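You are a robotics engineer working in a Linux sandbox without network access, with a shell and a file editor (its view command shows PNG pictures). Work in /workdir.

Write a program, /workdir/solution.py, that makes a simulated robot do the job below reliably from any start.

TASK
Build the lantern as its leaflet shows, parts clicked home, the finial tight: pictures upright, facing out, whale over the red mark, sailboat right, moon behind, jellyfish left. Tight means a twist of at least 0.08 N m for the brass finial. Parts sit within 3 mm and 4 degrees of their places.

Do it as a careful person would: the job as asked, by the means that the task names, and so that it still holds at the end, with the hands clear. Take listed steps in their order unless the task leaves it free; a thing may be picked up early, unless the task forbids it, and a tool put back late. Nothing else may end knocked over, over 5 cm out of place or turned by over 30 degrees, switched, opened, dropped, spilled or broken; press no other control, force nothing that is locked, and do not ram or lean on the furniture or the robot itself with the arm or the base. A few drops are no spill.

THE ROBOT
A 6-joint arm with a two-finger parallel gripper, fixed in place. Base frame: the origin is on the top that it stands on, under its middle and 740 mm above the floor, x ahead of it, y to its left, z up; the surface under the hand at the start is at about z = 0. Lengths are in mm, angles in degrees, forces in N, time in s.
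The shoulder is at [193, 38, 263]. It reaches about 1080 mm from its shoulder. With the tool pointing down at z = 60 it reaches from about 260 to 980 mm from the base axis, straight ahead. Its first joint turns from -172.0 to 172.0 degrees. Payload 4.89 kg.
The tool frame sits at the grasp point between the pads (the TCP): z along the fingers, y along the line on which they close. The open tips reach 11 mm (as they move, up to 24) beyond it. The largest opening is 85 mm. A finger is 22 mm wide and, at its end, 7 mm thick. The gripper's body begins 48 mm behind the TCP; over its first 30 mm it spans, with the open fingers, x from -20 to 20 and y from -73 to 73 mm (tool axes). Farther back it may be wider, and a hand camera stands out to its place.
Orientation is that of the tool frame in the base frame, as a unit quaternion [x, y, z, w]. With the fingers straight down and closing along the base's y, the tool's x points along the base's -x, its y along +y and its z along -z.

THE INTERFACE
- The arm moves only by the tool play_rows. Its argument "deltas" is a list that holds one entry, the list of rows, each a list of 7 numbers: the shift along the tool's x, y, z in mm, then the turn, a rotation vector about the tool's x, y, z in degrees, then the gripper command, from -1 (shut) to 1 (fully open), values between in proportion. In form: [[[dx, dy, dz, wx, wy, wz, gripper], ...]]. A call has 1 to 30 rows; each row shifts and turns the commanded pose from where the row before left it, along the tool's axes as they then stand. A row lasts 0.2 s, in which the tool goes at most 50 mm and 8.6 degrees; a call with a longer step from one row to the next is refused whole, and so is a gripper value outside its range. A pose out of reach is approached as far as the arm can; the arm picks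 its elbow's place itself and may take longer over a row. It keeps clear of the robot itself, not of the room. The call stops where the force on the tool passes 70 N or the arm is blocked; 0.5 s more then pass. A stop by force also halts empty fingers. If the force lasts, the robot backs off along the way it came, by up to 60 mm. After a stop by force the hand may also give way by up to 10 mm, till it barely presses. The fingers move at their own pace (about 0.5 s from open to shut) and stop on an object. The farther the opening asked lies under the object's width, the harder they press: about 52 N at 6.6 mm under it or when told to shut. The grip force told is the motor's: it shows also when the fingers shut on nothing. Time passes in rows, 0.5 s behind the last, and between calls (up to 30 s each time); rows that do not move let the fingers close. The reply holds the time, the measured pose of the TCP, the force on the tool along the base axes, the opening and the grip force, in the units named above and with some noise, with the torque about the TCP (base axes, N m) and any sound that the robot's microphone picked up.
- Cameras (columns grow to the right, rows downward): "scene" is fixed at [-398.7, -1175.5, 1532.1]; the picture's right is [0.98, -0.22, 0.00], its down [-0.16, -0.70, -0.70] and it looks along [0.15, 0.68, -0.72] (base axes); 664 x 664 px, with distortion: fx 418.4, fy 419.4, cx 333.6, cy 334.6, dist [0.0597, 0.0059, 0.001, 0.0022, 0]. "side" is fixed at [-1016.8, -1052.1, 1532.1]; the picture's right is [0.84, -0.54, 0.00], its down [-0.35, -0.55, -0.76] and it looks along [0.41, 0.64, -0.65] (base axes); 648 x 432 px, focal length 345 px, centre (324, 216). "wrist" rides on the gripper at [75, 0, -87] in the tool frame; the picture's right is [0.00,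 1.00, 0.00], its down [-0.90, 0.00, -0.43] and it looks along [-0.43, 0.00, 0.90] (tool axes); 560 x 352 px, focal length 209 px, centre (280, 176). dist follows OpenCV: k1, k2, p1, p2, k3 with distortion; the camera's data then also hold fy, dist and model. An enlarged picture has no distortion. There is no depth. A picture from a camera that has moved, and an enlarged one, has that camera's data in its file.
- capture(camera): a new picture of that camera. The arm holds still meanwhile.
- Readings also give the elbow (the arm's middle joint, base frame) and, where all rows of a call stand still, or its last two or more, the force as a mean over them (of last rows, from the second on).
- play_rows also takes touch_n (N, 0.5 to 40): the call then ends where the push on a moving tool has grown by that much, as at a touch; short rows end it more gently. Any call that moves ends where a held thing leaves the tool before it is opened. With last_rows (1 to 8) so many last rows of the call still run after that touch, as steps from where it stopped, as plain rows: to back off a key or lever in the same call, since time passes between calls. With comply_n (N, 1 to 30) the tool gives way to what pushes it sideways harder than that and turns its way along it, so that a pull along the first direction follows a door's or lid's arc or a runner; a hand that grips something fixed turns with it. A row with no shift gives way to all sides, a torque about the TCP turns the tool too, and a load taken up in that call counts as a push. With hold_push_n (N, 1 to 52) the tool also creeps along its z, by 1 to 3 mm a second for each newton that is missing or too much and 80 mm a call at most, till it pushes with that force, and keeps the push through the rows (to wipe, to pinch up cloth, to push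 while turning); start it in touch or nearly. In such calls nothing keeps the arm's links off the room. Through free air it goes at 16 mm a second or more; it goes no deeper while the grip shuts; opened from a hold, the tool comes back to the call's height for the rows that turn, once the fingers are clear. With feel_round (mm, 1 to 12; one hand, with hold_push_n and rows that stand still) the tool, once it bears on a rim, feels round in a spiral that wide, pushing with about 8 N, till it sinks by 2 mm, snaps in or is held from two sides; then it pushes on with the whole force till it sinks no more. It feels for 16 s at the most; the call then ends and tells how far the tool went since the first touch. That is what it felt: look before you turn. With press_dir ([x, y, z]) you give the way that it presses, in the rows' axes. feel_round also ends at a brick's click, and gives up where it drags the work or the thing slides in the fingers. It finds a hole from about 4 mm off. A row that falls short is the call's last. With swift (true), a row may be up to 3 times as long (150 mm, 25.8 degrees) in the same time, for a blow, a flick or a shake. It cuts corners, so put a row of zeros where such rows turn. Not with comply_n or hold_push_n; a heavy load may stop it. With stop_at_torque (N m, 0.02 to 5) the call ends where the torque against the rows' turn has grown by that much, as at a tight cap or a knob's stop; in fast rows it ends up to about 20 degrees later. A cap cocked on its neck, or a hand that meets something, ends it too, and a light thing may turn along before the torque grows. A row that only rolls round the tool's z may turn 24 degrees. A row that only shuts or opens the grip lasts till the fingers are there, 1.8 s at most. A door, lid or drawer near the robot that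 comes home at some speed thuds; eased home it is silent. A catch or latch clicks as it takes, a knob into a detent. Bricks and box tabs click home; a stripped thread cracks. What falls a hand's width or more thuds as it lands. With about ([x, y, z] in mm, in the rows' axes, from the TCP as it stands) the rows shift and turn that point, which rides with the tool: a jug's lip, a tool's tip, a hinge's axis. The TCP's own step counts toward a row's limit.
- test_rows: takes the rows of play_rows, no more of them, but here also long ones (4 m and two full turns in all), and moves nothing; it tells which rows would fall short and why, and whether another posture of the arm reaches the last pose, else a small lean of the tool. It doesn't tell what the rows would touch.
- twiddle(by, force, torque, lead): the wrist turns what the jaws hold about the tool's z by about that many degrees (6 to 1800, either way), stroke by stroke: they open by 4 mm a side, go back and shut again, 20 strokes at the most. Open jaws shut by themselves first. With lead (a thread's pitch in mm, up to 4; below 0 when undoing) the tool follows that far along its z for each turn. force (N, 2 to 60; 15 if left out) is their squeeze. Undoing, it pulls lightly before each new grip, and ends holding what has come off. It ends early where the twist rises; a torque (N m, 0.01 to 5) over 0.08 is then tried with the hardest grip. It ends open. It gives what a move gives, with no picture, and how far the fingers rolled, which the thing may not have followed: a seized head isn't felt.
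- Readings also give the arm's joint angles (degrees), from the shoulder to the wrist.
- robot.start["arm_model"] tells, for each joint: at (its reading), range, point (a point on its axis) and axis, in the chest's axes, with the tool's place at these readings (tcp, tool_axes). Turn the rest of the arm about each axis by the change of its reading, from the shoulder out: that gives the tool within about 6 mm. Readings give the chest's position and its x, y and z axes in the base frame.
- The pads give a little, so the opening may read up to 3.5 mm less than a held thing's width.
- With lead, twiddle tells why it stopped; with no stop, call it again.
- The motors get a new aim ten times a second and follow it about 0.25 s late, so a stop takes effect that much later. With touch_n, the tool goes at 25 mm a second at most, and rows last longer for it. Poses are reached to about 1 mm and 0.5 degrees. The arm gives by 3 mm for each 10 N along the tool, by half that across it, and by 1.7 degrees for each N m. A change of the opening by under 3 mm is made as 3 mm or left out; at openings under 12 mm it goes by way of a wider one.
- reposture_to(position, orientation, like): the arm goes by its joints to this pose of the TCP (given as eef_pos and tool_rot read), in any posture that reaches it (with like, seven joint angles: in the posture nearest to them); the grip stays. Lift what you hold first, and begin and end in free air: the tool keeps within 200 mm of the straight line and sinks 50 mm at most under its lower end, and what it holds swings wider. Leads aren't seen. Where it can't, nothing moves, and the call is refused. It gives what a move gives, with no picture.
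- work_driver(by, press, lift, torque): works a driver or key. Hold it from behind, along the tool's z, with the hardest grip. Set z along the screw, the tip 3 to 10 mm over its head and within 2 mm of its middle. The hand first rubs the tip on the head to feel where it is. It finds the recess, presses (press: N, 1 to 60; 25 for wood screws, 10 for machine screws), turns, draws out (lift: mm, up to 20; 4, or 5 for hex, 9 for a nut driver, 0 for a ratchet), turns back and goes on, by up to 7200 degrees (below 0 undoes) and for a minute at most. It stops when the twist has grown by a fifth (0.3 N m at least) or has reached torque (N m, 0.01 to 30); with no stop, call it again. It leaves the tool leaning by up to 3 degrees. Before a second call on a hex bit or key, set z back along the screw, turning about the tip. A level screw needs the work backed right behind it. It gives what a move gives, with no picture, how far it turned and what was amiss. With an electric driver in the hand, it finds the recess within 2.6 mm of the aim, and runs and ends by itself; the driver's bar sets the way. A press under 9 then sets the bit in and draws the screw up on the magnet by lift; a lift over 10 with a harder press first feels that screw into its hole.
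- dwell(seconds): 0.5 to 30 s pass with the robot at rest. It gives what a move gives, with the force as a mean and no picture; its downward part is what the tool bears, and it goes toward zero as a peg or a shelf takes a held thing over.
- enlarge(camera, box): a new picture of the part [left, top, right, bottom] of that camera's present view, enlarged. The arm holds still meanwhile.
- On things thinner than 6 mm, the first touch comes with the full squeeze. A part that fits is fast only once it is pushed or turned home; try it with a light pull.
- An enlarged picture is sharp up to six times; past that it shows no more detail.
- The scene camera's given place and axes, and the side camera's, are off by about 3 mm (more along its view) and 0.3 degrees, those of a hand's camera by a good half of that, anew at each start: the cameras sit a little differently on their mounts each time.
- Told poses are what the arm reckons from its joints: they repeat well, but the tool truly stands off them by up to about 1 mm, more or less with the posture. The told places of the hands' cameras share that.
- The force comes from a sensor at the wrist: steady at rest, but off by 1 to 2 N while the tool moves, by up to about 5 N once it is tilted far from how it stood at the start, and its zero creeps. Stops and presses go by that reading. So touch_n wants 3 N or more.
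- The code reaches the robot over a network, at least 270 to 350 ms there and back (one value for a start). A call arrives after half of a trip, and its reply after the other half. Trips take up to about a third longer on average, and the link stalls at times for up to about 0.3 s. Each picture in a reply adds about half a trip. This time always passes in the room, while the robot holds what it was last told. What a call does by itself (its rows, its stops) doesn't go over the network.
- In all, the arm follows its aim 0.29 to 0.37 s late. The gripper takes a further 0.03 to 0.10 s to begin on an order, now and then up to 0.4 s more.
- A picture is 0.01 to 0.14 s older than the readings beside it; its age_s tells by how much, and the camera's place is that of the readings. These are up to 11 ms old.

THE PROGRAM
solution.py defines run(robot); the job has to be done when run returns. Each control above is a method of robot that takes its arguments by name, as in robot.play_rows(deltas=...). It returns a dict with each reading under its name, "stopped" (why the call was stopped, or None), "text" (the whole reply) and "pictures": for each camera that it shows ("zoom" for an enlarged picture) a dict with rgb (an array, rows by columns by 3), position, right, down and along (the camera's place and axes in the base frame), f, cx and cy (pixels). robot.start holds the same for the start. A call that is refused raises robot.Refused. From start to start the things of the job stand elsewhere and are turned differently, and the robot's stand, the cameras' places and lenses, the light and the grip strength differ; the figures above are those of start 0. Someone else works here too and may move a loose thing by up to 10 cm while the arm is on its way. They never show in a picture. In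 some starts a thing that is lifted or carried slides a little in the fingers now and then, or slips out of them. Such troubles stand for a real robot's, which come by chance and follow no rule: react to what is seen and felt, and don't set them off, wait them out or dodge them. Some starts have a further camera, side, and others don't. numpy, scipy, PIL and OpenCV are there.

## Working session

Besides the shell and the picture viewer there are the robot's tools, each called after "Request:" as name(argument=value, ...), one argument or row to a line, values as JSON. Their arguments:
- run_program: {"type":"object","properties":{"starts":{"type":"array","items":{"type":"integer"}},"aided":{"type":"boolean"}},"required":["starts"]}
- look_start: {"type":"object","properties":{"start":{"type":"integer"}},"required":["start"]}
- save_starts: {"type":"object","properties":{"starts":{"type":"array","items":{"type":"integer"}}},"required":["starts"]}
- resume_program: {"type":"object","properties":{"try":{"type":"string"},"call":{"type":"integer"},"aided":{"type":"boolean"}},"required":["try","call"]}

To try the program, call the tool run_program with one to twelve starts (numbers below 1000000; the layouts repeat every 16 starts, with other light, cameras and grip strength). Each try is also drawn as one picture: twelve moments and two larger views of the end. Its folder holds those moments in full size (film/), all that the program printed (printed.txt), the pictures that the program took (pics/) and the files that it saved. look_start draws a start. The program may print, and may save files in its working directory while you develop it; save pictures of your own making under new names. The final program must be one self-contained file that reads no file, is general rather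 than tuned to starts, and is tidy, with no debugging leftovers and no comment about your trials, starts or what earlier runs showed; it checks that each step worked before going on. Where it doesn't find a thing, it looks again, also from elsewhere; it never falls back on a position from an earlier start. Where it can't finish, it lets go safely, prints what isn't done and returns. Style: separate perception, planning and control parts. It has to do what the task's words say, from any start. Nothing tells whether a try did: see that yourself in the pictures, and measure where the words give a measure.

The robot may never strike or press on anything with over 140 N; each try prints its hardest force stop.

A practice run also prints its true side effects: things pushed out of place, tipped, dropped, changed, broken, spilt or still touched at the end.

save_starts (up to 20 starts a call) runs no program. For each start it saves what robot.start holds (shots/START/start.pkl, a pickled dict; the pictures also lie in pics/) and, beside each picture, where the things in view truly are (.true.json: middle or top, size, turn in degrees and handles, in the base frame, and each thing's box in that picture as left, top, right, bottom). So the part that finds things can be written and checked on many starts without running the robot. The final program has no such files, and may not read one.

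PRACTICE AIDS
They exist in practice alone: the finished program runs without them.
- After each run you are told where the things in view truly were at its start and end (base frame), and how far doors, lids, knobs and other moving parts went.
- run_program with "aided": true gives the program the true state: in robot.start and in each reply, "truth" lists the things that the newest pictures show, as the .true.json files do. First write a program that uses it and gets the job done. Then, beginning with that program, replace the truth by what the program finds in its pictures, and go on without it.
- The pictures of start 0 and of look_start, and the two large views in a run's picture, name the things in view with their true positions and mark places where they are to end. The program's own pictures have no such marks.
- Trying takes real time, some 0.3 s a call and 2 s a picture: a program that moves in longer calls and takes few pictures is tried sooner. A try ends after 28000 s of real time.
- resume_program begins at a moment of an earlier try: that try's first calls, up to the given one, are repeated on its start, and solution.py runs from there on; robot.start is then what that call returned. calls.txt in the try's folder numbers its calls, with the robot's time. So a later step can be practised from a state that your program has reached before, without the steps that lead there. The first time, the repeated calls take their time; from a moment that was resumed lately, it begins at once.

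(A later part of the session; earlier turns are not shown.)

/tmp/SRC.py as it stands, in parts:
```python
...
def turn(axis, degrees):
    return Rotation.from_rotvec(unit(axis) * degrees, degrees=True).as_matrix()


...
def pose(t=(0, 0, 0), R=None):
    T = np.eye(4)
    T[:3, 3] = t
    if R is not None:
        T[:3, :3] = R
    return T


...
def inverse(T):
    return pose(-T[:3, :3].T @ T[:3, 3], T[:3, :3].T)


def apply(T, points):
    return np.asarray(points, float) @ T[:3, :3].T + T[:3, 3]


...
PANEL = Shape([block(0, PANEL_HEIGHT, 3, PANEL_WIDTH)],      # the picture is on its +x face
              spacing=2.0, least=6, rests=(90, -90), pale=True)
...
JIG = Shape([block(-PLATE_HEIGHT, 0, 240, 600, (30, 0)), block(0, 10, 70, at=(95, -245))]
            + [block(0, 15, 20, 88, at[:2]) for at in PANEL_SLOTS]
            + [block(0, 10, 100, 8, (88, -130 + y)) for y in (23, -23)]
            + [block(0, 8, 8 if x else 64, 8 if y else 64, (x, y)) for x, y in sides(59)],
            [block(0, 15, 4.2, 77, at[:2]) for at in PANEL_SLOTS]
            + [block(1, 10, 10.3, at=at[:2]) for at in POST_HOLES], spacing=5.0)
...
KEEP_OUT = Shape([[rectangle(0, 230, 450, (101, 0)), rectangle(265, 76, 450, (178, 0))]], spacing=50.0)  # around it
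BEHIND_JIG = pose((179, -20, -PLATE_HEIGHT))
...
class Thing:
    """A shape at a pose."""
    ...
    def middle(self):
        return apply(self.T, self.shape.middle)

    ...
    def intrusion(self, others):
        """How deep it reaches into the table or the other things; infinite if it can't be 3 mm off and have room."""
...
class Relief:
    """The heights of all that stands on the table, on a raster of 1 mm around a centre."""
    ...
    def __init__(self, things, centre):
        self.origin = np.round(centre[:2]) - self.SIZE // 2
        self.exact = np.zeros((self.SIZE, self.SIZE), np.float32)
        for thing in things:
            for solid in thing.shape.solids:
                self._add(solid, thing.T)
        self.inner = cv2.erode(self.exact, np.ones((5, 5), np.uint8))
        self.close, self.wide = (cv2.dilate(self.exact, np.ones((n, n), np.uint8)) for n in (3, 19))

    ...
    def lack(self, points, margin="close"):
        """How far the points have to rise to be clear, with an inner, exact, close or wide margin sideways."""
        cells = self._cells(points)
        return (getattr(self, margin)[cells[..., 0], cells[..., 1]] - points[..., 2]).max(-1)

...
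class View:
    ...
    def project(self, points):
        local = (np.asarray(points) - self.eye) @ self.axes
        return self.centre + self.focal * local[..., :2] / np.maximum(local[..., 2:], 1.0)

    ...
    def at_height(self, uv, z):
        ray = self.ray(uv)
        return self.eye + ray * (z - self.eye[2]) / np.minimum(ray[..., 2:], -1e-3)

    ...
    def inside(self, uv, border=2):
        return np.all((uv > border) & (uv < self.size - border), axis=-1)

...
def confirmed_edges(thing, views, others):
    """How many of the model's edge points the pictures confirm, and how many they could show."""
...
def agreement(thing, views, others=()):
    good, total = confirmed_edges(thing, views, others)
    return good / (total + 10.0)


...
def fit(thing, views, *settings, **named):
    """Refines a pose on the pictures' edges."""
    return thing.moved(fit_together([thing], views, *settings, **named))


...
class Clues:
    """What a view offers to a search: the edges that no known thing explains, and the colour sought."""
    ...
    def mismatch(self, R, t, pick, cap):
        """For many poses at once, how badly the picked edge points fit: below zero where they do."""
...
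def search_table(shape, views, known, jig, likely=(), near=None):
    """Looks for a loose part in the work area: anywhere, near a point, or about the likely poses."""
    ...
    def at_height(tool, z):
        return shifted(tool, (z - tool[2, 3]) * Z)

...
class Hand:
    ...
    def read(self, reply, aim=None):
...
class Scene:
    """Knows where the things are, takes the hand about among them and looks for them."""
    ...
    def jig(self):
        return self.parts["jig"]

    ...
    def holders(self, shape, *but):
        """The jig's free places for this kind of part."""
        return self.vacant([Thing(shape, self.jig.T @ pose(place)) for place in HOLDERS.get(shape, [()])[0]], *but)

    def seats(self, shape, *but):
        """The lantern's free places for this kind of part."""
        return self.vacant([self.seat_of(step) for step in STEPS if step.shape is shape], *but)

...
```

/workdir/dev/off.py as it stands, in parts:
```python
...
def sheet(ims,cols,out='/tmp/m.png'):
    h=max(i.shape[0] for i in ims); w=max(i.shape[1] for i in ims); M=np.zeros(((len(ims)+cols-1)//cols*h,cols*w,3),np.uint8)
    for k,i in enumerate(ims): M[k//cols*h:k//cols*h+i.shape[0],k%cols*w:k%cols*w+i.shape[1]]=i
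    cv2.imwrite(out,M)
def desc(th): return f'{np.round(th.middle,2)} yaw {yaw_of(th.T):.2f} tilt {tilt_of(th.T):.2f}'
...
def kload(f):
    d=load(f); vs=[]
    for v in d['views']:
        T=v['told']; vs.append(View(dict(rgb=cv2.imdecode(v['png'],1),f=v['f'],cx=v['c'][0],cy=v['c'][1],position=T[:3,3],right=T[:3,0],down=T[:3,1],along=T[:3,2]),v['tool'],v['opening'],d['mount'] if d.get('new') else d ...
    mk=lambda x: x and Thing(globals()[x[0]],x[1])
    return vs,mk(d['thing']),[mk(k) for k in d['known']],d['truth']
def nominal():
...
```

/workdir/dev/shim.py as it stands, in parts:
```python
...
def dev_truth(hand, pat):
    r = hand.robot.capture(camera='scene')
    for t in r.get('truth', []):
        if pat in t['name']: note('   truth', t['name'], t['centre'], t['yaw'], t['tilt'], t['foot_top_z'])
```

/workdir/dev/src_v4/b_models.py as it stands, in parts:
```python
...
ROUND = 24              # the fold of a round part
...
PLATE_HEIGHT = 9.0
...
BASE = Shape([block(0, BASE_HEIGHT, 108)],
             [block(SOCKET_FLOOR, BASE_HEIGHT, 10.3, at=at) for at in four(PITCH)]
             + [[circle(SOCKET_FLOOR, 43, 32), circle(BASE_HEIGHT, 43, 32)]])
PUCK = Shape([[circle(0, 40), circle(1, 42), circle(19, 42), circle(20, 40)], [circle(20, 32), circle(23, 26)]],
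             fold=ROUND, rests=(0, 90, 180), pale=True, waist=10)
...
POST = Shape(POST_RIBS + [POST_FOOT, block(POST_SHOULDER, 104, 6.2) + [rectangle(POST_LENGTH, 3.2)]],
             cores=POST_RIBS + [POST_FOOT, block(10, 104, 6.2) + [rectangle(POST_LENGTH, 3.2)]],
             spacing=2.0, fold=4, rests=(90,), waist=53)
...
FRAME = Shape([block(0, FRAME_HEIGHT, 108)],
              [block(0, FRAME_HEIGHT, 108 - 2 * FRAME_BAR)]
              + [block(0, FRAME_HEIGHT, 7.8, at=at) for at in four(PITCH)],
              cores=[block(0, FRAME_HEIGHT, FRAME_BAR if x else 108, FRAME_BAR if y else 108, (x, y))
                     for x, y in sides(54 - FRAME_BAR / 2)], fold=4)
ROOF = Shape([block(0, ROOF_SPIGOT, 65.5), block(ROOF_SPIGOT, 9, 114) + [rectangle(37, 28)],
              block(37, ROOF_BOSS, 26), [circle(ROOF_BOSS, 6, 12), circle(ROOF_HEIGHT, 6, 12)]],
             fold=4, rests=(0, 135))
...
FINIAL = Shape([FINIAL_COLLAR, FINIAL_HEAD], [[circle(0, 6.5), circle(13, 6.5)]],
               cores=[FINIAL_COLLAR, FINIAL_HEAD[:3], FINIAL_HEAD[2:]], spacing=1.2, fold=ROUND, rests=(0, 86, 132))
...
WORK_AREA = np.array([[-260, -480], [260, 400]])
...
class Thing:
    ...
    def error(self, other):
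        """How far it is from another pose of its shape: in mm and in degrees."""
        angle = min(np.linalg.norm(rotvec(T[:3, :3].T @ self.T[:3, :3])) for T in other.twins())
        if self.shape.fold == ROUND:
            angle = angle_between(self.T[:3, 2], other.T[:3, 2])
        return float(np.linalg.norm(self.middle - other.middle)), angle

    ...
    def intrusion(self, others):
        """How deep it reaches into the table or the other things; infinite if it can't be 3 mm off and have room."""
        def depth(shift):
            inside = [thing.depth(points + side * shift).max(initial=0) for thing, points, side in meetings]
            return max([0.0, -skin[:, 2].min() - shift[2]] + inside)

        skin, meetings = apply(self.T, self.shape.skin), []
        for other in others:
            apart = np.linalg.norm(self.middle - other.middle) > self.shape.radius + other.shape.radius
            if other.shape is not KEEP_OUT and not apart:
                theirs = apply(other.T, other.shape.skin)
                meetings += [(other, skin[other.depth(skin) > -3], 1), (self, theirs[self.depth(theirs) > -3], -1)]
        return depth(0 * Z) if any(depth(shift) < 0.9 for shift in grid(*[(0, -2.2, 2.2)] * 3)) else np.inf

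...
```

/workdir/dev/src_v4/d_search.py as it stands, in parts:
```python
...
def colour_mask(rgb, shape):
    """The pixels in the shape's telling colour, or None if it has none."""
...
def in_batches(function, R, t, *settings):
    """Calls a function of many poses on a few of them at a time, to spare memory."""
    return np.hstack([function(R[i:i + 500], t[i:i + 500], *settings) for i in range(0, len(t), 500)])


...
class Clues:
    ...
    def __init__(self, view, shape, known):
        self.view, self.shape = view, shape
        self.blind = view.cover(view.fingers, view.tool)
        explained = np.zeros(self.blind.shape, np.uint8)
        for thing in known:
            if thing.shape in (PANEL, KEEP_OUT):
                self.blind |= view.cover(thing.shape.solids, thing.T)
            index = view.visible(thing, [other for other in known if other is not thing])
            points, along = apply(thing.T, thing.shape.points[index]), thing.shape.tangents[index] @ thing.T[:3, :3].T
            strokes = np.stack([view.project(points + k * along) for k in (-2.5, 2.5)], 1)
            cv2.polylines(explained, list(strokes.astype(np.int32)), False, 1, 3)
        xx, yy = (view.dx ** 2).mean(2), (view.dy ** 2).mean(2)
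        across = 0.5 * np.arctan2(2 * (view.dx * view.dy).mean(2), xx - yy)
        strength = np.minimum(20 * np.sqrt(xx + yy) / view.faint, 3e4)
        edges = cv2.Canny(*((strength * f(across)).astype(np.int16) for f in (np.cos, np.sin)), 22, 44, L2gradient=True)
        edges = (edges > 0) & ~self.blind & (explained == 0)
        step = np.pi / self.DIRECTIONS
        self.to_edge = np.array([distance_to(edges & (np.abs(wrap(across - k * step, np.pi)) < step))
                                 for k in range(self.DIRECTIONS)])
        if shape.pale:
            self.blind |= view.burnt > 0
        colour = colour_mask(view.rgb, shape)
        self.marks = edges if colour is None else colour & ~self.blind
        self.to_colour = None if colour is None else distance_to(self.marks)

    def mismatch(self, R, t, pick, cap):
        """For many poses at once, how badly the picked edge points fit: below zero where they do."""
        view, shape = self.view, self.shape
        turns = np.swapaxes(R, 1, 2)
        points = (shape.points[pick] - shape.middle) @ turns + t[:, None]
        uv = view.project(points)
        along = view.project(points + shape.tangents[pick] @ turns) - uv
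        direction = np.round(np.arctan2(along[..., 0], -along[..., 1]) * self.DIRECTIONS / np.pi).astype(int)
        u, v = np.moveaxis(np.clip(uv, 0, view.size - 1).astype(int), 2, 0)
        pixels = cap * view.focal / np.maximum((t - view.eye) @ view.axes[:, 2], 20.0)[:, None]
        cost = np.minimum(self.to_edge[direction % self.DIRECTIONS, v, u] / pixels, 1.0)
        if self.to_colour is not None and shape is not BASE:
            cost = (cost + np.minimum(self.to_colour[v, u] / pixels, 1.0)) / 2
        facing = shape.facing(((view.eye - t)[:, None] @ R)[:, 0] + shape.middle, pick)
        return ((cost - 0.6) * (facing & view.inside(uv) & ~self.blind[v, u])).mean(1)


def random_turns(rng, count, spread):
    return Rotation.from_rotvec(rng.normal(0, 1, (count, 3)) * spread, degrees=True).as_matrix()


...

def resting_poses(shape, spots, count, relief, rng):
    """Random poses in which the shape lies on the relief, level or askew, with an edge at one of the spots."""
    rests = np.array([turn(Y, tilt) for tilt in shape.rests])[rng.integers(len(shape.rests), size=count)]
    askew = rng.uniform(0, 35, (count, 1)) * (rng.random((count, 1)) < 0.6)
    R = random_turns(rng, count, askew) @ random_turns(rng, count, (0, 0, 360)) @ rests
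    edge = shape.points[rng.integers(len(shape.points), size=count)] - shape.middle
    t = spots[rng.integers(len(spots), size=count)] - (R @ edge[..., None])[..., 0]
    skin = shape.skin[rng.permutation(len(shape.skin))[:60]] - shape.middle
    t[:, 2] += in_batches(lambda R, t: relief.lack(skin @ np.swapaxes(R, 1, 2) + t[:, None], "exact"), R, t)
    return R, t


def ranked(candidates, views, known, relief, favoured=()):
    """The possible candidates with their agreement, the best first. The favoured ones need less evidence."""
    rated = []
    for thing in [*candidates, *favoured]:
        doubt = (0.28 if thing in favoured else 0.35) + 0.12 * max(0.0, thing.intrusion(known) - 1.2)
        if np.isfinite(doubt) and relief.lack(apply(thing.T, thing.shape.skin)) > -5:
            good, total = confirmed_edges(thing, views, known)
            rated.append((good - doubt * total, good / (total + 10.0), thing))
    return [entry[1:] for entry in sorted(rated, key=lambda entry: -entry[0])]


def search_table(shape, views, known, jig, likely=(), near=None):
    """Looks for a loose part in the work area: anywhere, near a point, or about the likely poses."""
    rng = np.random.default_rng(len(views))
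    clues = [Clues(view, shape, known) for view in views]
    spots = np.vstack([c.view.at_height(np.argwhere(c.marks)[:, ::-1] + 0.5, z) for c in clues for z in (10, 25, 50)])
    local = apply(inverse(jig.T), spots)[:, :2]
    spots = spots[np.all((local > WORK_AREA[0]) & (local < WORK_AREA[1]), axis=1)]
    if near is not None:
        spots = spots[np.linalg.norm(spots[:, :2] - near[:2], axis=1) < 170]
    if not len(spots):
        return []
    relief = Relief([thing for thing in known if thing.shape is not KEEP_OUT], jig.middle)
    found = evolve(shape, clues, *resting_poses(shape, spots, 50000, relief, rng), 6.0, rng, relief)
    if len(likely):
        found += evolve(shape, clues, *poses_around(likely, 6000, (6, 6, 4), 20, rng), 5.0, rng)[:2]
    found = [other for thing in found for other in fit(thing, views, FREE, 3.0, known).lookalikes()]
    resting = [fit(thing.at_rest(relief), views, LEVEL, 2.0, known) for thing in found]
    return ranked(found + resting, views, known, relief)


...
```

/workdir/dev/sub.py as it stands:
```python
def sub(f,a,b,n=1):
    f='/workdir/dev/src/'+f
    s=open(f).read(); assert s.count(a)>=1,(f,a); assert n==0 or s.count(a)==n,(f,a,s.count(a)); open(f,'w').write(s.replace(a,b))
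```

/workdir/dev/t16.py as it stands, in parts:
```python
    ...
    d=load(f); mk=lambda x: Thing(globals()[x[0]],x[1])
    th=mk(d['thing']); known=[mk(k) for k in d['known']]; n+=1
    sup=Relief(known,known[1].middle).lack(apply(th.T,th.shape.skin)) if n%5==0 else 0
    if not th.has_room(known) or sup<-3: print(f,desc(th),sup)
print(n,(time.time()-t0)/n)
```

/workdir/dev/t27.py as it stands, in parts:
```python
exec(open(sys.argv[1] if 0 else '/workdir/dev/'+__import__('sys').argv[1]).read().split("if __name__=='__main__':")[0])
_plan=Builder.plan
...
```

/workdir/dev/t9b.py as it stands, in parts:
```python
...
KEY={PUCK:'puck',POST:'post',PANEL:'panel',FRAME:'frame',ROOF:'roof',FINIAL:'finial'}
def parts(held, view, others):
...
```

```bash
cd /workdir/dev; grep -v '^      \.' ../runs/022_start112/log.txt | awk '/^carry whale/{p=1} p' | cut -c1-150 | head -42; ls ../runs/022_start111/ | grep -i search; ls ../runs/022_start109/ | grep -i search_sail
```

```text
carry whale panel [193.4 -488.6 71.0 y179.9 t0.0] tool <193.4 -488.6 116.0 lean0 roll0>
pick whale panel 0.85 [199.6 -254.0 53.7 y180.0 t0.1] tool <199.8 -254.2 98.6 lean0 roll1> 21
   truth whale panel [200.0, -255.0, 53.0] -90.00 0 # 36
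INJECTED DROP at <195.1 -424.3 226.0 lean0 roll0>
TROUBLE whale panel Dropped
DROPPED whale panel [194.0 -466.2 181.0 y179.8 t0.3]
   truth whale panel [196.0, -398.0, 70.0] -90.00 2 # 37
search whale panel 0.56 [47.8 -470.4 52.2 y43.3 t8.7] 0.69 [42.9 -529.7 36.4 y-52.5 t92.2] 0.27 [309.1 -598.7 29.5 y-3.0 t90.0]
examine whale panel 0.23 [44.7 -475.2 54.3 y34.9 t26.3] guess [47.8 -470.4 52.2 y43.3 t8.7]
   truth whale panel [196.0, -398.0, 70.0] -90.00 2 # 38
examine whale panel 0.20 [32.4 -524.4 44.4 y89.6 t78.7] guess [42.9 -529.7 36.4 y-52.5 t92.2]
   truth whale panel [196.0, -398.0, 70.0] -90.00 2 # 39
   truth whale panel [196.0, -398.0, 70.0] -90.00 2 # 40
search whale panel 0.47 [308.0 -596.2 29.4 y0.2 t90.0] 0.47 [308.0 -596.1 29.4 y0.1 t90.0] 0.38 [41.7 -498.1 43.9 y84.3 t160.2]
examine whale panel 0.61 [311.6 -603.3 27.3 y0.1 t89.8] guess [308.0 -596.2 29.4 y0.2 t90.0]
   truth whale panel [196.0, -398.0, 70.0] -90.00 2 # 41
read 0.10 whale
STEP whale panel error 170.41 179.87
carry whale panel [135.7 -859.2 1.5 y0.0 t90.0] tool <166.7 -859.2 16.3 lean0 roll-92>
pick whale panel 0.66 [311.4 -603.1 27.3 y0.0 t89.7] tool <342.5 -603.4 42.2 lean0 roll-77> 85
   truth whale panel [196.0, -398.0, 70.0] -90.00 2 # 42
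TROUBLE whale panel the fingers did not get hold of the whale panel
examine whale panel 0.54 [311.0 -604.2 29.0 y-0.3 t90.0] guess [311.6 -603.3 27.3 y0.1 t89.8]
   truth whale panel [196.0, -398.0, 70.0] -90.00 2 # 43
read 0.14 whale
STEP whale panel error 170.23 179.85
carry whale panel [193.4 -488.6 106.0 y179.9 t0.0] tool <210.0 -488.6 145.4 lean63 roll135>
pick whale panel 0.12 [311.4 -604.5 28.9 y-0.3 t90.0] tool <350.5 -604.4 45.7 lean27 roll-64> 85
   truth whale panel [196.0, -398.0, 70.0] -90.00 2 # 44
TROUBLE whale panel the whale panel is no longer where it was
examine whale panel 0.45 [311.1 -604.0 29.2 y-0.3 t90.0] guess [311.0 -604.2 29.0 y-0.3 t90.0]
   truth whale panel [196.0, -398.0, 70.0] -90.00 2 # 45
read 0.15 whale
STEP whale panel error 170.07 179.83
carry whale panel [193.4 -488.6 106.0 y179.9 t0.0] tool <209.8 -488.6 145.3 lean63 roll135>
pick whale panel 0.03 [311.3 -604.1 29.1 y-0.4 t90.0] tool <350.5 -604.2 45.7 lean27 roll-64> 85
   truth whale panel [196.0, -398.0, 70.0] -90.00 2 # 46
TROUBLE whale panel the whale panel is no longer where it was
examine whale panel 0.54 [311.2 -604.3 29.2 y-0.4 t90.0] guess [311.1 -604.0 29.2 y-0.3 t90.0]
   truth whale panel [196.0, -398.0, 70.0] -90.00 2 # 47
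read 0.14 whale
STEP whale panel error 170.34 179.81
k004_search_LED_puck.pkl
k015_search_post_1.pkl
k026_search_post_3.pkl
k040_search_whale_panel.pkl
k043_search_whale_panel.pkl
k045_search_whale_panel.pkl
k048_search_whale_panel.pkl
k039_search_sailboat_panel.pkl
k045_search_sailboat_panel.pkl
k077_search_sailboat_panel.pkl
k080_search_sailboat_panel.pkl
k093_search_sailboat_panel.pkl
k098_search_sailboat_panel.pkl
k101_search_sailboat_panel.pkl
k104_search_sailboat_panel.pkl
k106_search_sailboat_panel.pkl
```

```bash
cd /workdir/dev; cat > t28.py <<'E'
exec(open('/workdir/dev/off.py').read())
ims=[]
for f in sys.argv[1:]:
    vs,part,known,tr=kload('../runs/'+f)
    for v in vs[:3]:
        c=Clues(v,PANEL,known); im=v.rgb[...,::-1].copy(); im[c.blind]=im[c.blind]//4*3+np.array([60,0,0],np.uint8); im[c.marks]=(0,0,255); ims.append(cv2.resize(im,None,fx=1.25,fy=1.25))
sheet(ims,3)
E
python3 t28.py 022_start112/k037_search_whale_panel.pkl 022_start111/k040_search_whale_panel.pkl 022_start109/k039_search_sailboat_panel.pkl
```

```text
(no output)
```

View /tmp/m.png

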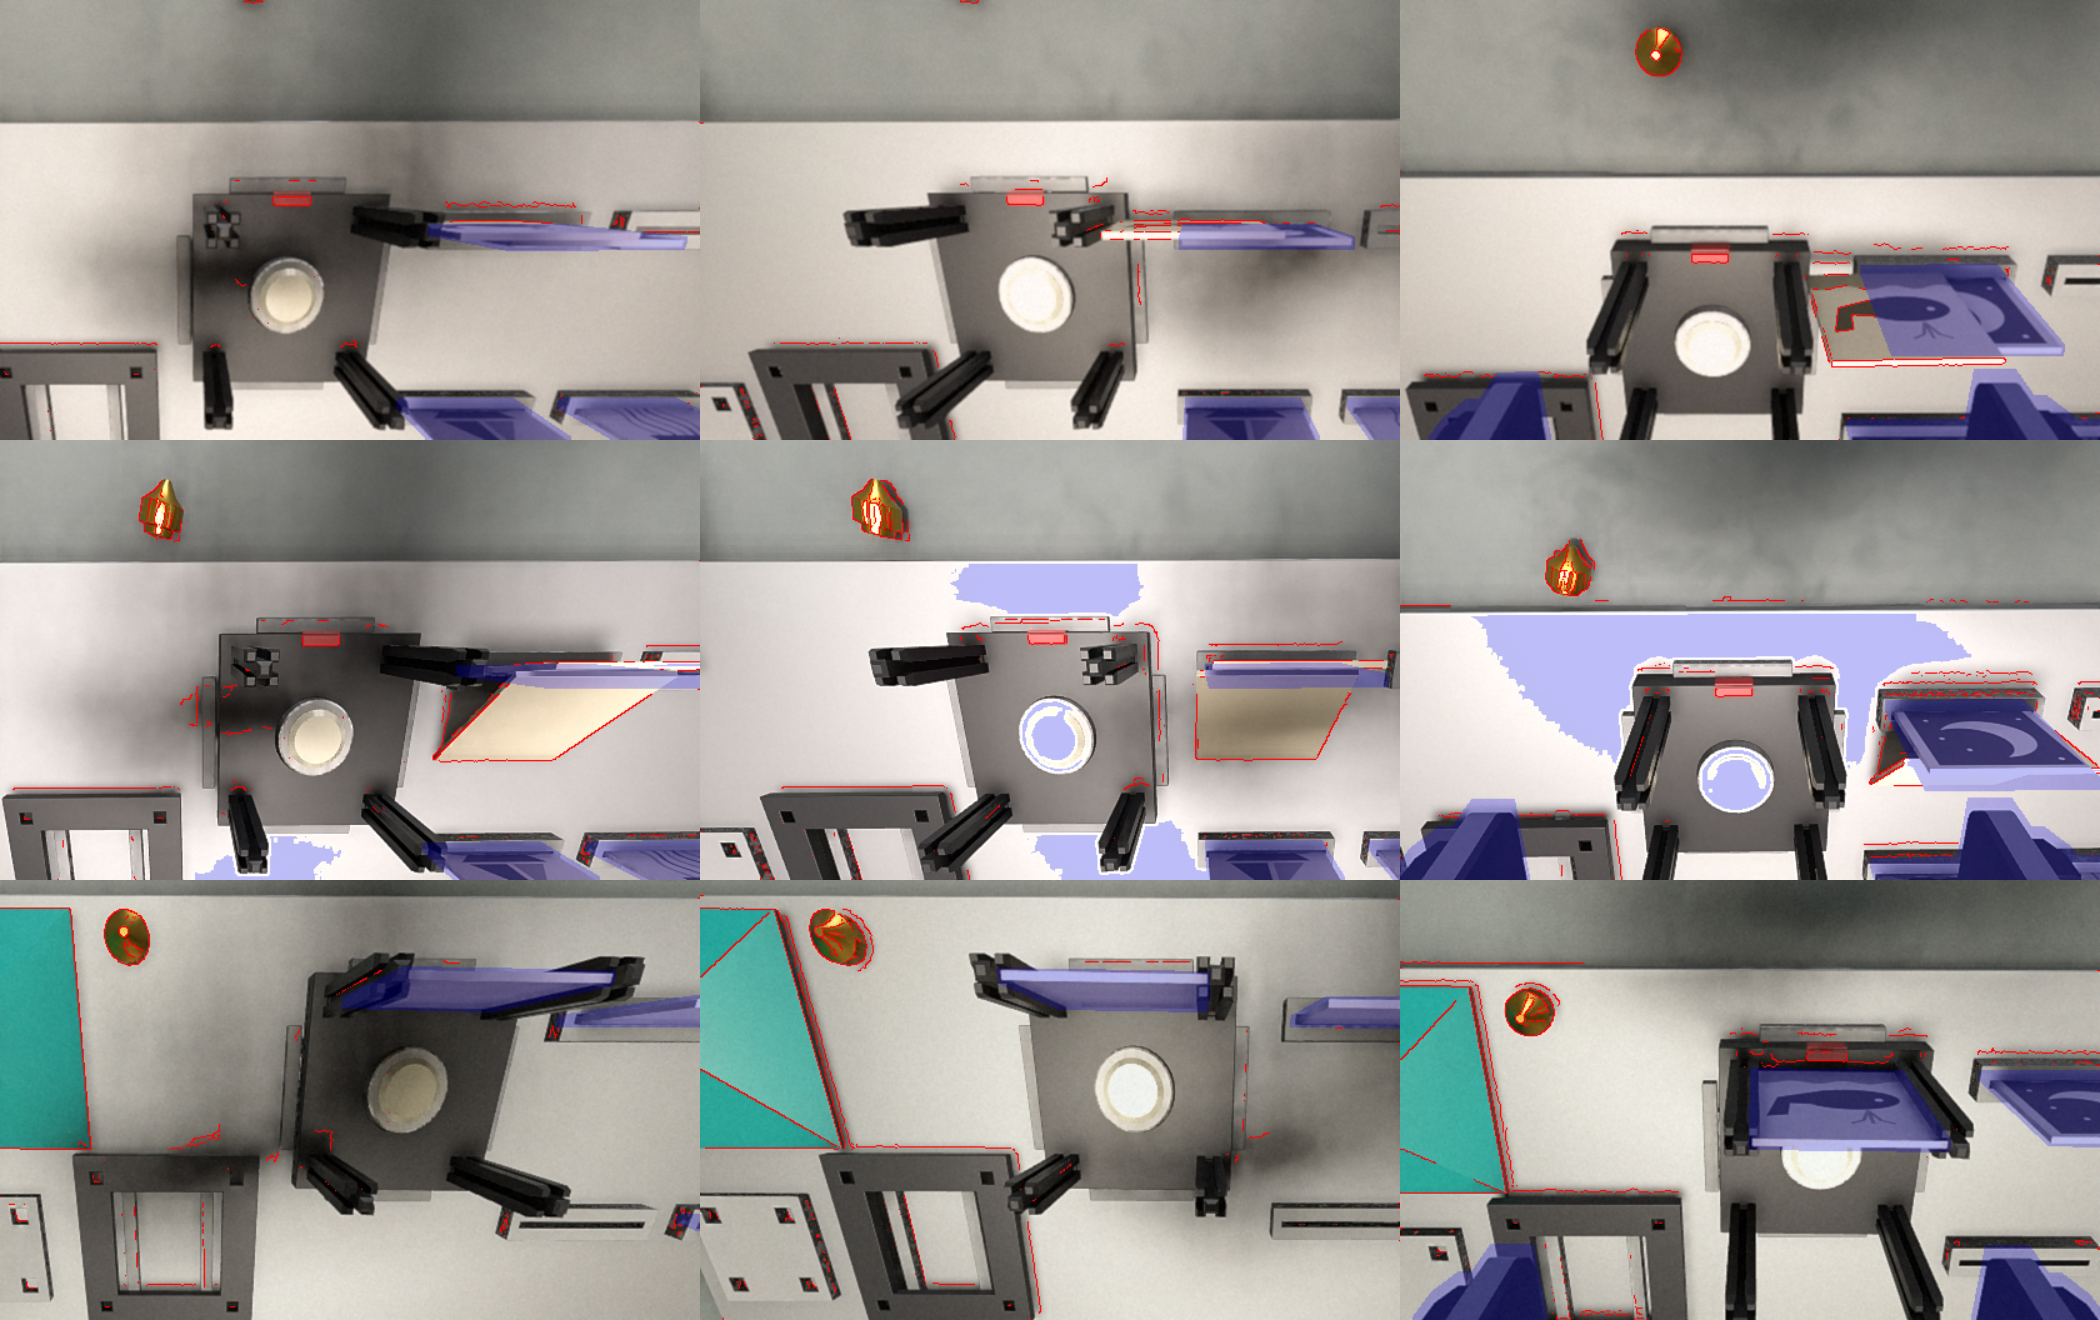

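```bash
cd /workdir/dev; cat > t29.py <<'E'
# where does the table search lose the part?
exec(open('/workdir/dev/off.py').read())
def true_pose(shape,t,vs,known):
    rng=np.random.default_rng(0); R=Rotation.random(200000,random_state=1).as_matrix()
    R=R[np.abs(np.degrees(np.arccos(R[:,2,2]))-t['tilt'])<2]
    ext=np.ptp(shape.corners@np.swapaxes(R,1,2),axis=1)[:,2]; R=R[np.abs(ext-np.ptp(t['foot_top_z']))<4][:600]
    c=[Thing(shape,pose(t['centre']-r@shape.middle,r)) for r in R]
    cl=[Clues(v,shape,[]) for v in vs]; m=sum(k.mismatch(R,np.tile(t['centre'],(len(R),1)),slice(None),6.) for k in cl)
    c=[fit(c[i],vs,(1,1,1,5,5,5),3.,known) for i in np.argsort(m)[:8]]
    return max(c,key=lambda p:agreement(p,vs,known))
if __name__=='__main__':
  for f in sys.argv[1:]:
    vs,part,known,tr=kload('../runs/'+f); nm=f.split('search_')[1][:-4].replace('_',' ')
    t=[t for t in tr if t['name']==nm]
    if not t: print(f,'not in view'); continue
    t=t[0]; p=true_pose(PANEL,t,vs,known); jig=[k for k in known if k.shape is JIG][0]
    relief = Relief([k for k in known if k.shape is not KEEP_OUT], jig.middle)
    cl=[Clues(v,PANEL,known) for v in vs]; mm=lambda p,cap:round(float(sum(c.mismatch(p.T[None,:3,:3],p.middle[None],slice(None),cap)[0] for c in cl)),2)
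    print(f,t['centre'],t['tilt'],desc(p),'agree',round(agreement(p,vs,known),2),confirmed_edges(p,vs,known),'mm',mm(p,12),mm(p,4),'intr',round(p.intrusion(known),1),'lack',round(relief.lack(apply(p.T,PANEL.skin),'inner'),1))
    for s,q in search_table(PANEL,vs,known,jig)[:2]: print('    ',round(s,2),desc(q),confirmed_edges(q,vs,known),mm(q,12),mm(q,4))
E
python3 t29.py 022_start112/k0{37,40}_search_whale_panel.pkl 022_start111/k04{0,3,5,8}_search_whale_panel.pkl 022_start109/k{039,045,077,080}_search_sailboat_panel.pkl 2>&1 | sed 's/np.int64//g; s/np.float32//g'
```

```text
022_start112/k037_search_whale_panel.pkl [196.0, -398.0, 70.0] 2 [ 195.69 -397.82   70.49] yaw -0.06 tilt 2.24 agree 0.91 ((601), (647.0)) mm -0.44 -0.27 intr 0.0 lack -1.0
     0.47 [ 303.68 -605.83   29.46] yaw 90.25 tilt 90.00 ((231), (477.0)) -0.04 0.46
     0.7 [  45.22 -482.91   45.08] yaw 56.59 tilt 99.89 ((85), (111.0)) -0.15 -0.12
022_start112/k040_search_whale_panel.pkl [196.0, -398.0, 70.0] 2 [ 195.78 -397.84   70.27] yaw 179.79 tilt 2.41 agree 0.8 ((474), (584.0)) mm -0.41 -0.14 intr 0.0 lack -0.8
     0.47 [ 307.98 -596.12   29.38] yaw 0.10 tilt 90.00 ((257), (539.0)) -0.29 0.14
     0.44 [ 301.51 -606.9    29.39] yaw 90.03 tilt 90.00 ((264), (585.0)) -0.16 0.34
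022_start111/k040_search_whale_panel.pkl [224.0, -372.0, 45.0] 143 [ 224.09 -372.39   45.47] yaw -0.94 tilt 142.72 agree 0.85 ((609), (709.9359)) mm -0.71 -0.61 intr inf lack -0.4
     0.6 [ 194.55 -311.4    70.74] yaw -0.85 tilt 45.76 ((186), (300.975)) -0.29 -0.23
     0.41 [ 302.69 -605.48   29.49] yaw 86.99 tilt 90.00 ((172), (409.0)) -0.2 0.12
022_start111/k043_search_whale_panel.pkl [224.0, -372.0, 45.0] 143 [ 224.32 -371.91   44.43] yaw 0.02 tilt 142.80 agree 0.7 ((408), (569.3828)) mm -0.55 -0.38 intr inf lack 0.5
     0.51 [ 308.41 -597.2    29.28] yaw -179.61 tilt 90.00 ((282), (547.15)) -0.3 0.11
     0.43 [ 308.41 -600.9    29.22] yaw -179.97 tilt 90.00 ((243), (556.0)) -0.19 0.35
022_start111/k045_search_whale_panel.pkl [224.0, -372.0, 45.0] 143 [ 223.96 -372.34   45.21] yaw 0.31 tilt 142.50 agree 0.68 ((461), (668.0)) mm -0.57 -0.37 intr inf lack -0.3
     0.48 [  41.46 -720.31   10.67] yaw -96.41 tilt 87.29 ((172), (348.0)) -0.08 -0.06
     0.46 [  44.83 -705.03   10.43] yaw -107.34 tilt 92.45 ((174), (369.0)) -0.09 -0.05
022_start111/k048_search_whale_panel.pkl [224.0, -372.0, 45.0] 143 [ 225.1  -372.31   45.22] yaw 1.44 tilt 144.58 agree 0.77 ((289), (362.9125)) mm -0.3 -0.17 intr inf lack 0.8
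     0.6 [102.23 -56.56  13.19] yaw -95.36 tilt 83.45 ((112), (178.0)) -0.12 -0.09
     0.51 [  66.99 -238.53   37.3 ] yaw -83.25 tilt 46.72 ((138), (263.0)) -0.28 -0.07
022_start109/k039_search_sailboat_panel.pkl [424.0, -607.0, 2.0] 90 [ 424. -607.    2.] yaw 87.34 tilt 89.67 agree 0.0 ((0), 0) mm 0.0 0.0 intr 1.4 lack 1.4
     0.58 [ 223.14 -702.57   16.24] yaw 0.01 tilt 92.71 ((286), (487.0)) -0.48 -0.39
     0.52 [ 190.43 -709.32   17.63] yaw 88.62 tilt 84.76 ((217), (411.0)) -0.38 -0.3
022_start109/k045_search_sailboat_panel.pkl [424.0, -607.0, 2.0] 90 [ 424. -607.    2.] yaw 90.73 tilt 90.20 agree 0.0 ((0), 0) mm 0.0 0.0 intr 0.0 lack -0.2
     0.59 [ 191.28 -708.77   15.78] yaw -86.50 tilt 90.03 ((315), (521.0)) -0.38 -0.22
     0.51 [ 197.52 -702.14   16.04] yaw 178.88 tilt 90.51 ((340), (653.0)) -0.34 -0.23
022_start109/k077_search_sailboat_panel.pkl [424.0, -607.0, 2.0] 90 [ 424. -607.    2.] yaw -75.60 tilt 88.09 agree 0.0 ((0), 0) mm 0.03 0.04 intr inf lack 10.4
     0.58 [ 230.13 -693.05   20.  ] yaw 15.51 tilt 93.03 ((345), (585.0)) -0.49 -0.31
     0.43 [ 197.81 -705.31   20.12] yaw 110.53 tilt 84.51 ((215), (493.0)) -0.36 -0.21
022_start109/k080_search_sailboat_panel.pkl [424.0, -607.0, 2.0] 90 [ 424.   -607.13    1.96] yaw 91.35 tilt 90.05 agree 0.86 ((68), (69.0)) mm -0.0 0.01 intr 0.4 lack -0.4
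     0.57 [ 204.53 -697.83   19.9 ] yaw 17.19 tilt 84.47 ((316), (541.0)) -0.4 -0.32
     0.57 [ 204.51 -697.87   19.75] yaw 17.47 tilt 84.09 ((305), (527.0)) -0.4 -0.32
```

```bash
cd /workdir/dev; cat > t30.py <<'E'
# table search regression on saved searches: t30.py part k n runs...
exec(open('/workdir/dev/off.py').read())
K,N=int(sys.argv[2]),int(sys.argv[3]); ok=n=0; t0=time.time()
SH={'LED':PUCK,'post':POST,'panel':PANEL,'frame':FRAME,'roof':ROOF,'finial':FINIAL}; KEY={'LED':'puck'}
for f in sorted(sum([glob.glob(f'../runs/{p}/k*_search_*{sys.argv[1]}*.pkl') for p in sys.argv[4:]],[]))[K::N]:
    vs,part,known,tr=kload(f); nm=f.split('search_')[1][:-4]; key=[k for k in SH if k in nm][0]; shape=SH[key]
    ts=[t for t in tr or [] if KEY.get(key,key) in t['name'] and 'jig' not in t['name'] and all(k.shape is not shape or np.linalg.norm(k.middle-t['centre'])>8 for k in known)]
    if not ts: continue
    jig=[k for k in known if k.shape is JIG][0]
    sc=Scene(None); sc.parts={str(i):k for i,k in enumerate(known)}; sc.parts['jig']=jig
    for m,sh in (('base',BASE),('top frame',FRAME),('roof',ROOF)):
        for k in known:
            if k.shape is sh: sc.parts[m]=k
    try: likely=sc.holders(shape)+sc.seats(shape)
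    except KeyError: likely=[]
    res=search_table(shape,vs,known,jig,likely); tried=[]
    for s,p in res:
        if s>0.3 and all(p.error(o)[0]>15 for _,o in tried): tried.append((s,p))
    hit=[i for i,(s,p) in enumerate(tried) if min(np.linalg.norm(p.middle-t['centre']) for t in ts)<10]
    n+=1; ok+=hit[:1]==[0]
    if hit[:1]!=[0]: print(f[8:-4],ts[0]['centre'],ts[0]['tilt'],'rank',hit[:1],'seen in',sum(v.inside(v.project(np.array(ts[0]['centre']))) for v in vs),[(round(float(s),2),p.middle.round().tolist()) for s,p in tried[:2]],flush=True)
print(ok,'of',n,f'{(time.time()-t0)/max(n,1):.1f}s each')
E
python3 - <<'E'
exec(open('sub.py').read())
f='d_search.py'
s=open('src/'+f).read()
a=s.index('def resting_poses('); b=s.index('def ranked(')
s=s[:a]+'''def resting_poses(shape, sights, count, relief, rng):
    """Random poses in which the shape lies on the relief, level, askew or tipped up, with an edge on a line of sight.

    A line of sight is an eye and a direction.
    """
    def lack(R, t):
        return relief.lack(skin @ np.swapaxes(R, 1, 2) + t[:, None], "inner")

    kind = rng.integers(3, size=(count, 1))
    rests = np.array([turn(Y, tilt) for tilt in shape.rests])[rng.integers(len(shape.rests), size=count)]
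    tips = np.array([X, Y])[rng.integers(2, size=count)] * rng.uniform(-90, 90, (count, 1)) * (kind == 1)
    R = (random_turns(rng, count, rng.uniform(0, 35, (count, 1)) * (kind == 2)) @ random_turns(rng, count, (0, 0, 360))
         @ Rotation.from_rotvec(tips, degrees=True).as_matrix() @ rests)
    edge = (R @ (shape.points[rng.integers(len(shape.points), size=count)] - shape.middle)[..., None])[..., 0]
    eye, ray = np.split(sights[rng.integers(len(sights), size=count)], 2, axis=1)
    skin = shape.skin[rng.permutation(len(shape.skin))[:60]] - shape.middle
    height = PLATE_HEIGHT - (R[:, 2] @ skin.T).min(1)
    for _ in range(2):
        t = eye + ray * ((height + edge[:, 2] - eye[:, 2]) / ray[:, 2])[:, None] - edge
        height = t[:, 2] + in_batches(lack, R, t)
    return R, np.c_[t[:, :2], height]


'''+s[b:]
a=s.index('    spots = np.vstack([c.view.at_height('); b=s.index('    relief = Relief([thing for thing in known if thing.shape is not KEEP_OUT]')
s=s[:a]+'''    sights = np.vstack([c.sights(jig, near) for c in clues])
    if not len(sights):
        return []
'''+s[b:]
open('src/'+f,'w').write(s)
sub(f,"resting_poses(shape, spots, 50000, relief, rng)","resting_poses(shape, sights, 60000, relief, rng)")
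sub(f,'''    def mismatch(self, R, t, pick, cap):
''','''    def sights(self, jig, near):
        """The eye and the direction to each mark in the work area, or in its part near a point."""
        marks = np.argwhere(self.marks)[:, ::-1] + 0.5
        spots = self.view.at_height(marks, 25.0)
        local = apply(inverse(jig.T), spots)[:, :2]
        usable = np.all((local > WORK_AREA[0]) & (local < WORK_AREA[1]), axis=1)
        if near is not None:
            usable &= np.linalg.norm(spots[:, :2] - near[:2], axis=1) < 190
        return np.c_[np.tile(self.view.eye, (usable.sum(), 1)), self.view.ray(marks[usable])]

    def mismatch(self, R, t, pick, cap):
''')
sub(f,'''        explained = np.zeros(self.blind.shape, np.uint8)
''','''        explained = cv2.dilate((colour_mask(view.rgb, ROOF) & (shape is not ROOF)).astype(np.uint8), np.ones((7, 7)))
''')
sub(f,'''    return ranked(found + resting, views, known, relief)
''','''    return ranked([thing for thing in found + resting if novel(thing)], views, known, relief)
''')
sub(f,'''about the likely poses."""
    rng = np.random.default_rng(len(views))
''','''about the likely poses."""
    def novel(thing):
        return sum(c.mismatch(thing.T[None, :3, :3], thing.middle[None], slice(None), 5.0) for c in clues) < 0

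    rng = np.random.default_rng(len(views))
''')
sub('b_models.py','''            if other.shape is not KEEP_OUT and not apart:
''','''            yielding = other.shape is KEEP_OUT or other.shape is PANEL and self.shape.fold != ROUND
            if not yielding and not apart:
''')
E
ls ../runs/*/k*_search_* | wc -l; for k in 0 1; do timeout 570 python3 t30.py '' $k 2 '01[4-9]*' '02*' > /tmp/a$k.txt 2>&1 & done; wait; cat /tmp/a0.txt /tmp/a1.txt | sort
```

```text
96
014_start0/k009_search_post_1 [281.0, -407.0, 27.0] 105 rank [] seen in 3 [(0.95, [137.0, -562.0, 53.0]), (0.92, [139.0, -594.0, 17.0])]
014_start1/k027_search_whale_panel [200.0, -254.0, 53.0] 0 rank [] seen in 3 [(0.35, [111.0, -210.0, 51.0]), (0.48, [203.0, -246.0, 61.0])]
014_start9/k031_search_sailboat_panel [374.0, -336.0, 11.0] 90 rank [] seen in 3 [(0.74, [105.0, -545.0, 45.0]), (0.6, [105.0, -592.0, 47.0])]
016_start9/k031_search_sailboat_panel [311.0, -365.0, 53.0] 0 rank [] seen in 3 [(0.78, [148.0, -243.0, 52.0]), (0.86, [147.0, -476.0, 66.0])]
016_start9/k046_search_top_frame [323.0, -620.0, 24.0] 0 rank [] seen in 3 [(0.69, [147.0, -582.0, 63.0]), (0.73, [153.0, -524.0, 83.0])]
017_start13/k013_search_post_1 [326.0, -481.0, 16.0] 90 rank [] seen in 3 [(0.55, [186.0, -380.0, 64.0]), (0.59, [193.0, -318.0, 68.0])]
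017_start5/k018_search_post_2 [282.0, -594.0, 35.0] 90 rank [] seen in 3 [(0.64, [185.0, -385.0, 64.0])]
017_start5/k049_search_post_3 [243.0, -568.0, 62.0] 2 rank [] seen in 3 [(0.47, [178.0, -713.0, 66.0])]
017_start5/k067_search_sailboat_panel [364.0, -457.0, 11.0] 90 rank [] seen in 3 []
017_start8/k010_search_post_1 [276.0, -449.0, 71.0] 0 rank [] seen in 3 [(0.63, [184.0, -380.0, 67.0]), (0.81, [138.0, -528.0, 49.0])]
017_start8/k024_search_post_3 [307.0, -712.0, 63.0] 0 rank [] seen in 3 []
017_start8/k041_search_sailboat_panel [303.0, -381.0, 68.0] 0 rank [] seen in 3 [(0.6, [182.0, -265.0, 60.0]), (0.46, [138.0, -522.0, 52.0])]
018_start15/k004_search_LED_puck [225.0, -618.0, 21.0] 0 rank [] seen in 0 []
018_start15/k005_search_LED_puck [225.0, -618.0, 21.0] 0 rank [] seen in 0 [(0.48, [142.0, -166.0, 19.0])]
022_start106/k004_search_LED_puck [223.0, -591.0, 21.0] 0 rank [] seen in 0 []
022_start106/k009_search_LED_puck [223.0, -591.0, 21.0] 0 rank [] seen in 0 [(0.59, [332.0, -560.0, 46.0])]
022_start106/k010_search_LED_puck [223.0, -591.0, 21.0] 0 rank [] seen in 0 [(0.49, [163.0, -498.0, 29.0]), (0.3, [166.0, -448.0, 35.0])]
022_start109/k039_search_sailboat_panel [424.0, -607.0, 2.0] 90 rank [] seen in 0 [(0.66, [102.0, -655.0, 31.0])]
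022_start109/k045_search_sailboat_panel [424.0, -607.0, 2.0] 90 rank [] seen in 0 [(0.42, [308.0, -640.0, 29.0])]
022_start109/k077_search_sailboat_panel [424.0, -607.0, 2.0] 90 rank [] seen in 0 []
022_start109/k080_search_sailboat_panel [424.0, -607.0, 2.0] 90 rank [] seen in 1 [(0.78, [441.0, -610.0, 40.0]), (0.51, [409.0, -619.0, 39.0])]
022_start109/k093_search_sailboat_panel [424.0, -607.0, 2.0] 90 rank [] seen in 0 [(0.81, [335.0, -644.0, 59.0]), (0.33, [386.0, -651.0, 31.0])]
022_start109/k098_search_sailboat_panel [424.0, -607.0, 2.0] 90 rank [] seen in 0 []
022_start109/k101_search_sailboat_panel [424.0, -607.0, 2.0] 90 rank [] seen in 0 [(0.7, [357.0, -678.0, 68.0]), (0.51, [404.0, -689.0, 45.0])]
022_start109/k104_search_sailboat_panel [424.0, -607.0, 2.0] 90 rank [] seen in 3 [(0.6, [154.0, -154.0, 60.0]), (0.51, [451.0, -584.0, 42.0])]
022_start109/k106_search_sailboat_panel [424.0, -607.0, 2.0] 90 rank [] seen in 3 [(0.72, [106.0, -116.0, 28.0]), (0.54, [-4.0, -235.0, 31.0])]
022_start111/k048_search_whale_panel [224.0, -372.0, 45.0] 143 rank [] seen in 2 [(0.7, [106.0, -117.0, 29.0]), (0.57, [150.0, -86.0, 58.0])]
022_start112/k056_search_whale_panel [196.0, -398.0, 70.0] 2 rank [] seen in 0 [(0.36, [307.0, -608.0, 29.0])]
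022_start112/k063_search_whale_panel [196.0, -398.0, 70.0] 2 rank [] seen in 0 [(0.49, [179.0, -477.0, 81.0]), (0.35, [308.0, -608.0, 29.0])]
022_start112/k069_search_whale_panel [196.0, -398.0, 70.0] 2 rank [] seen in 0 [(0.52, [297.0, -633.0, 29.0]), (0.4, [251.0, -612.0, 49.0])]
31 of 48 9.5s each
34 of 47 9.6s each
```

```bash
cd /workdir/dev; python3 - <<'E'
s=open('off.py').read()
s=s.replace("    return vs,mk(d['thing']),[mk(k) for k in d['known']],d['truth']","""    known=[mk(k) for k in d['known']]
    if int(f.split('runs/')[1][:3])<18: known=[Thing(KEEP_OUT,k.T@BEHIND_JIG) if k.shape is KEEP_OUT and k.T[0,3]<300 else k for k in known]
    return vs,mk(d['thing']),known,d['truth']""")
open('off.py','w').write(s)
E
python3 t29.py 022_start109/k10{4,6}_search_sailboat_panel.pkl 022_start111/k048_search_whale_panel.pkl 2>&1 | sed 's/np.int64//g; s/np.float32//g'; python3 t28.py 022_start109/k10{4,6}_search_sailboat_panel.pkl 022_start111/k048_search_whale_panel.pkl
```

```text
022_start109/k104_search_sailboat_panel.pkl [424.0, -607.0, 2.0] 90 [ 424.01 -607.31    2.66] yaw 90.70 tilt 89.64 agree 0.89 ((180), (192.0)) mm 0.07 0.14 intr 0.3 lack -0.5
     0.6 [ 154.38 -153.85   60.07] yaw -24.35 tilt 149.91 ((262), (427.0)) -0.5 -0.23
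     0.51 [ 451.14 -583.95   42.01] yaw 39.48 tilt 51.98 ((196), (375.0)) -0.22 -0.13
022_start109/k106_search_sailboat_panel.pkl [424.0, -607.0, 2.0] 90 [ 424.01 -607.21    2.68] yaw 91.52 tilt 90.28 agree 0.9 ((240), (258.0)) mm 0.06 0.17 intr 0.2 lack -0.8
     0.72 [ 106.42 -116.14   28.21] yaw 92.91 tilt 53.07 ((165), (220.0)) -0.24 -0.22
     0.72 [ 106.31 -115.37   27.6 ] yaw 92.95 tilt 53.06 ((165), (220.0)) -0.24 -0.22
022_start111/k048_search_whale_panel.pkl [224.0, -372.0, 45.0] 143 [ 225.1  -372.31   45.22] yaw 1.44 tilt 144.58 agree 0.77 ((289), (362.9125)) mm -0.3 -0.17 intr 0.8 lack 0.8
     0.7 [ 105.66 -116.69   28.86] yaw 102.59 tilt 126.85 ((174), (237.0)) -0.24 -0.19
     0.7 [ 105.58 -116.11   28.43] yaw 102.59 tilt 126.84 ((174), (237.0)) -0.25 -0.19
```

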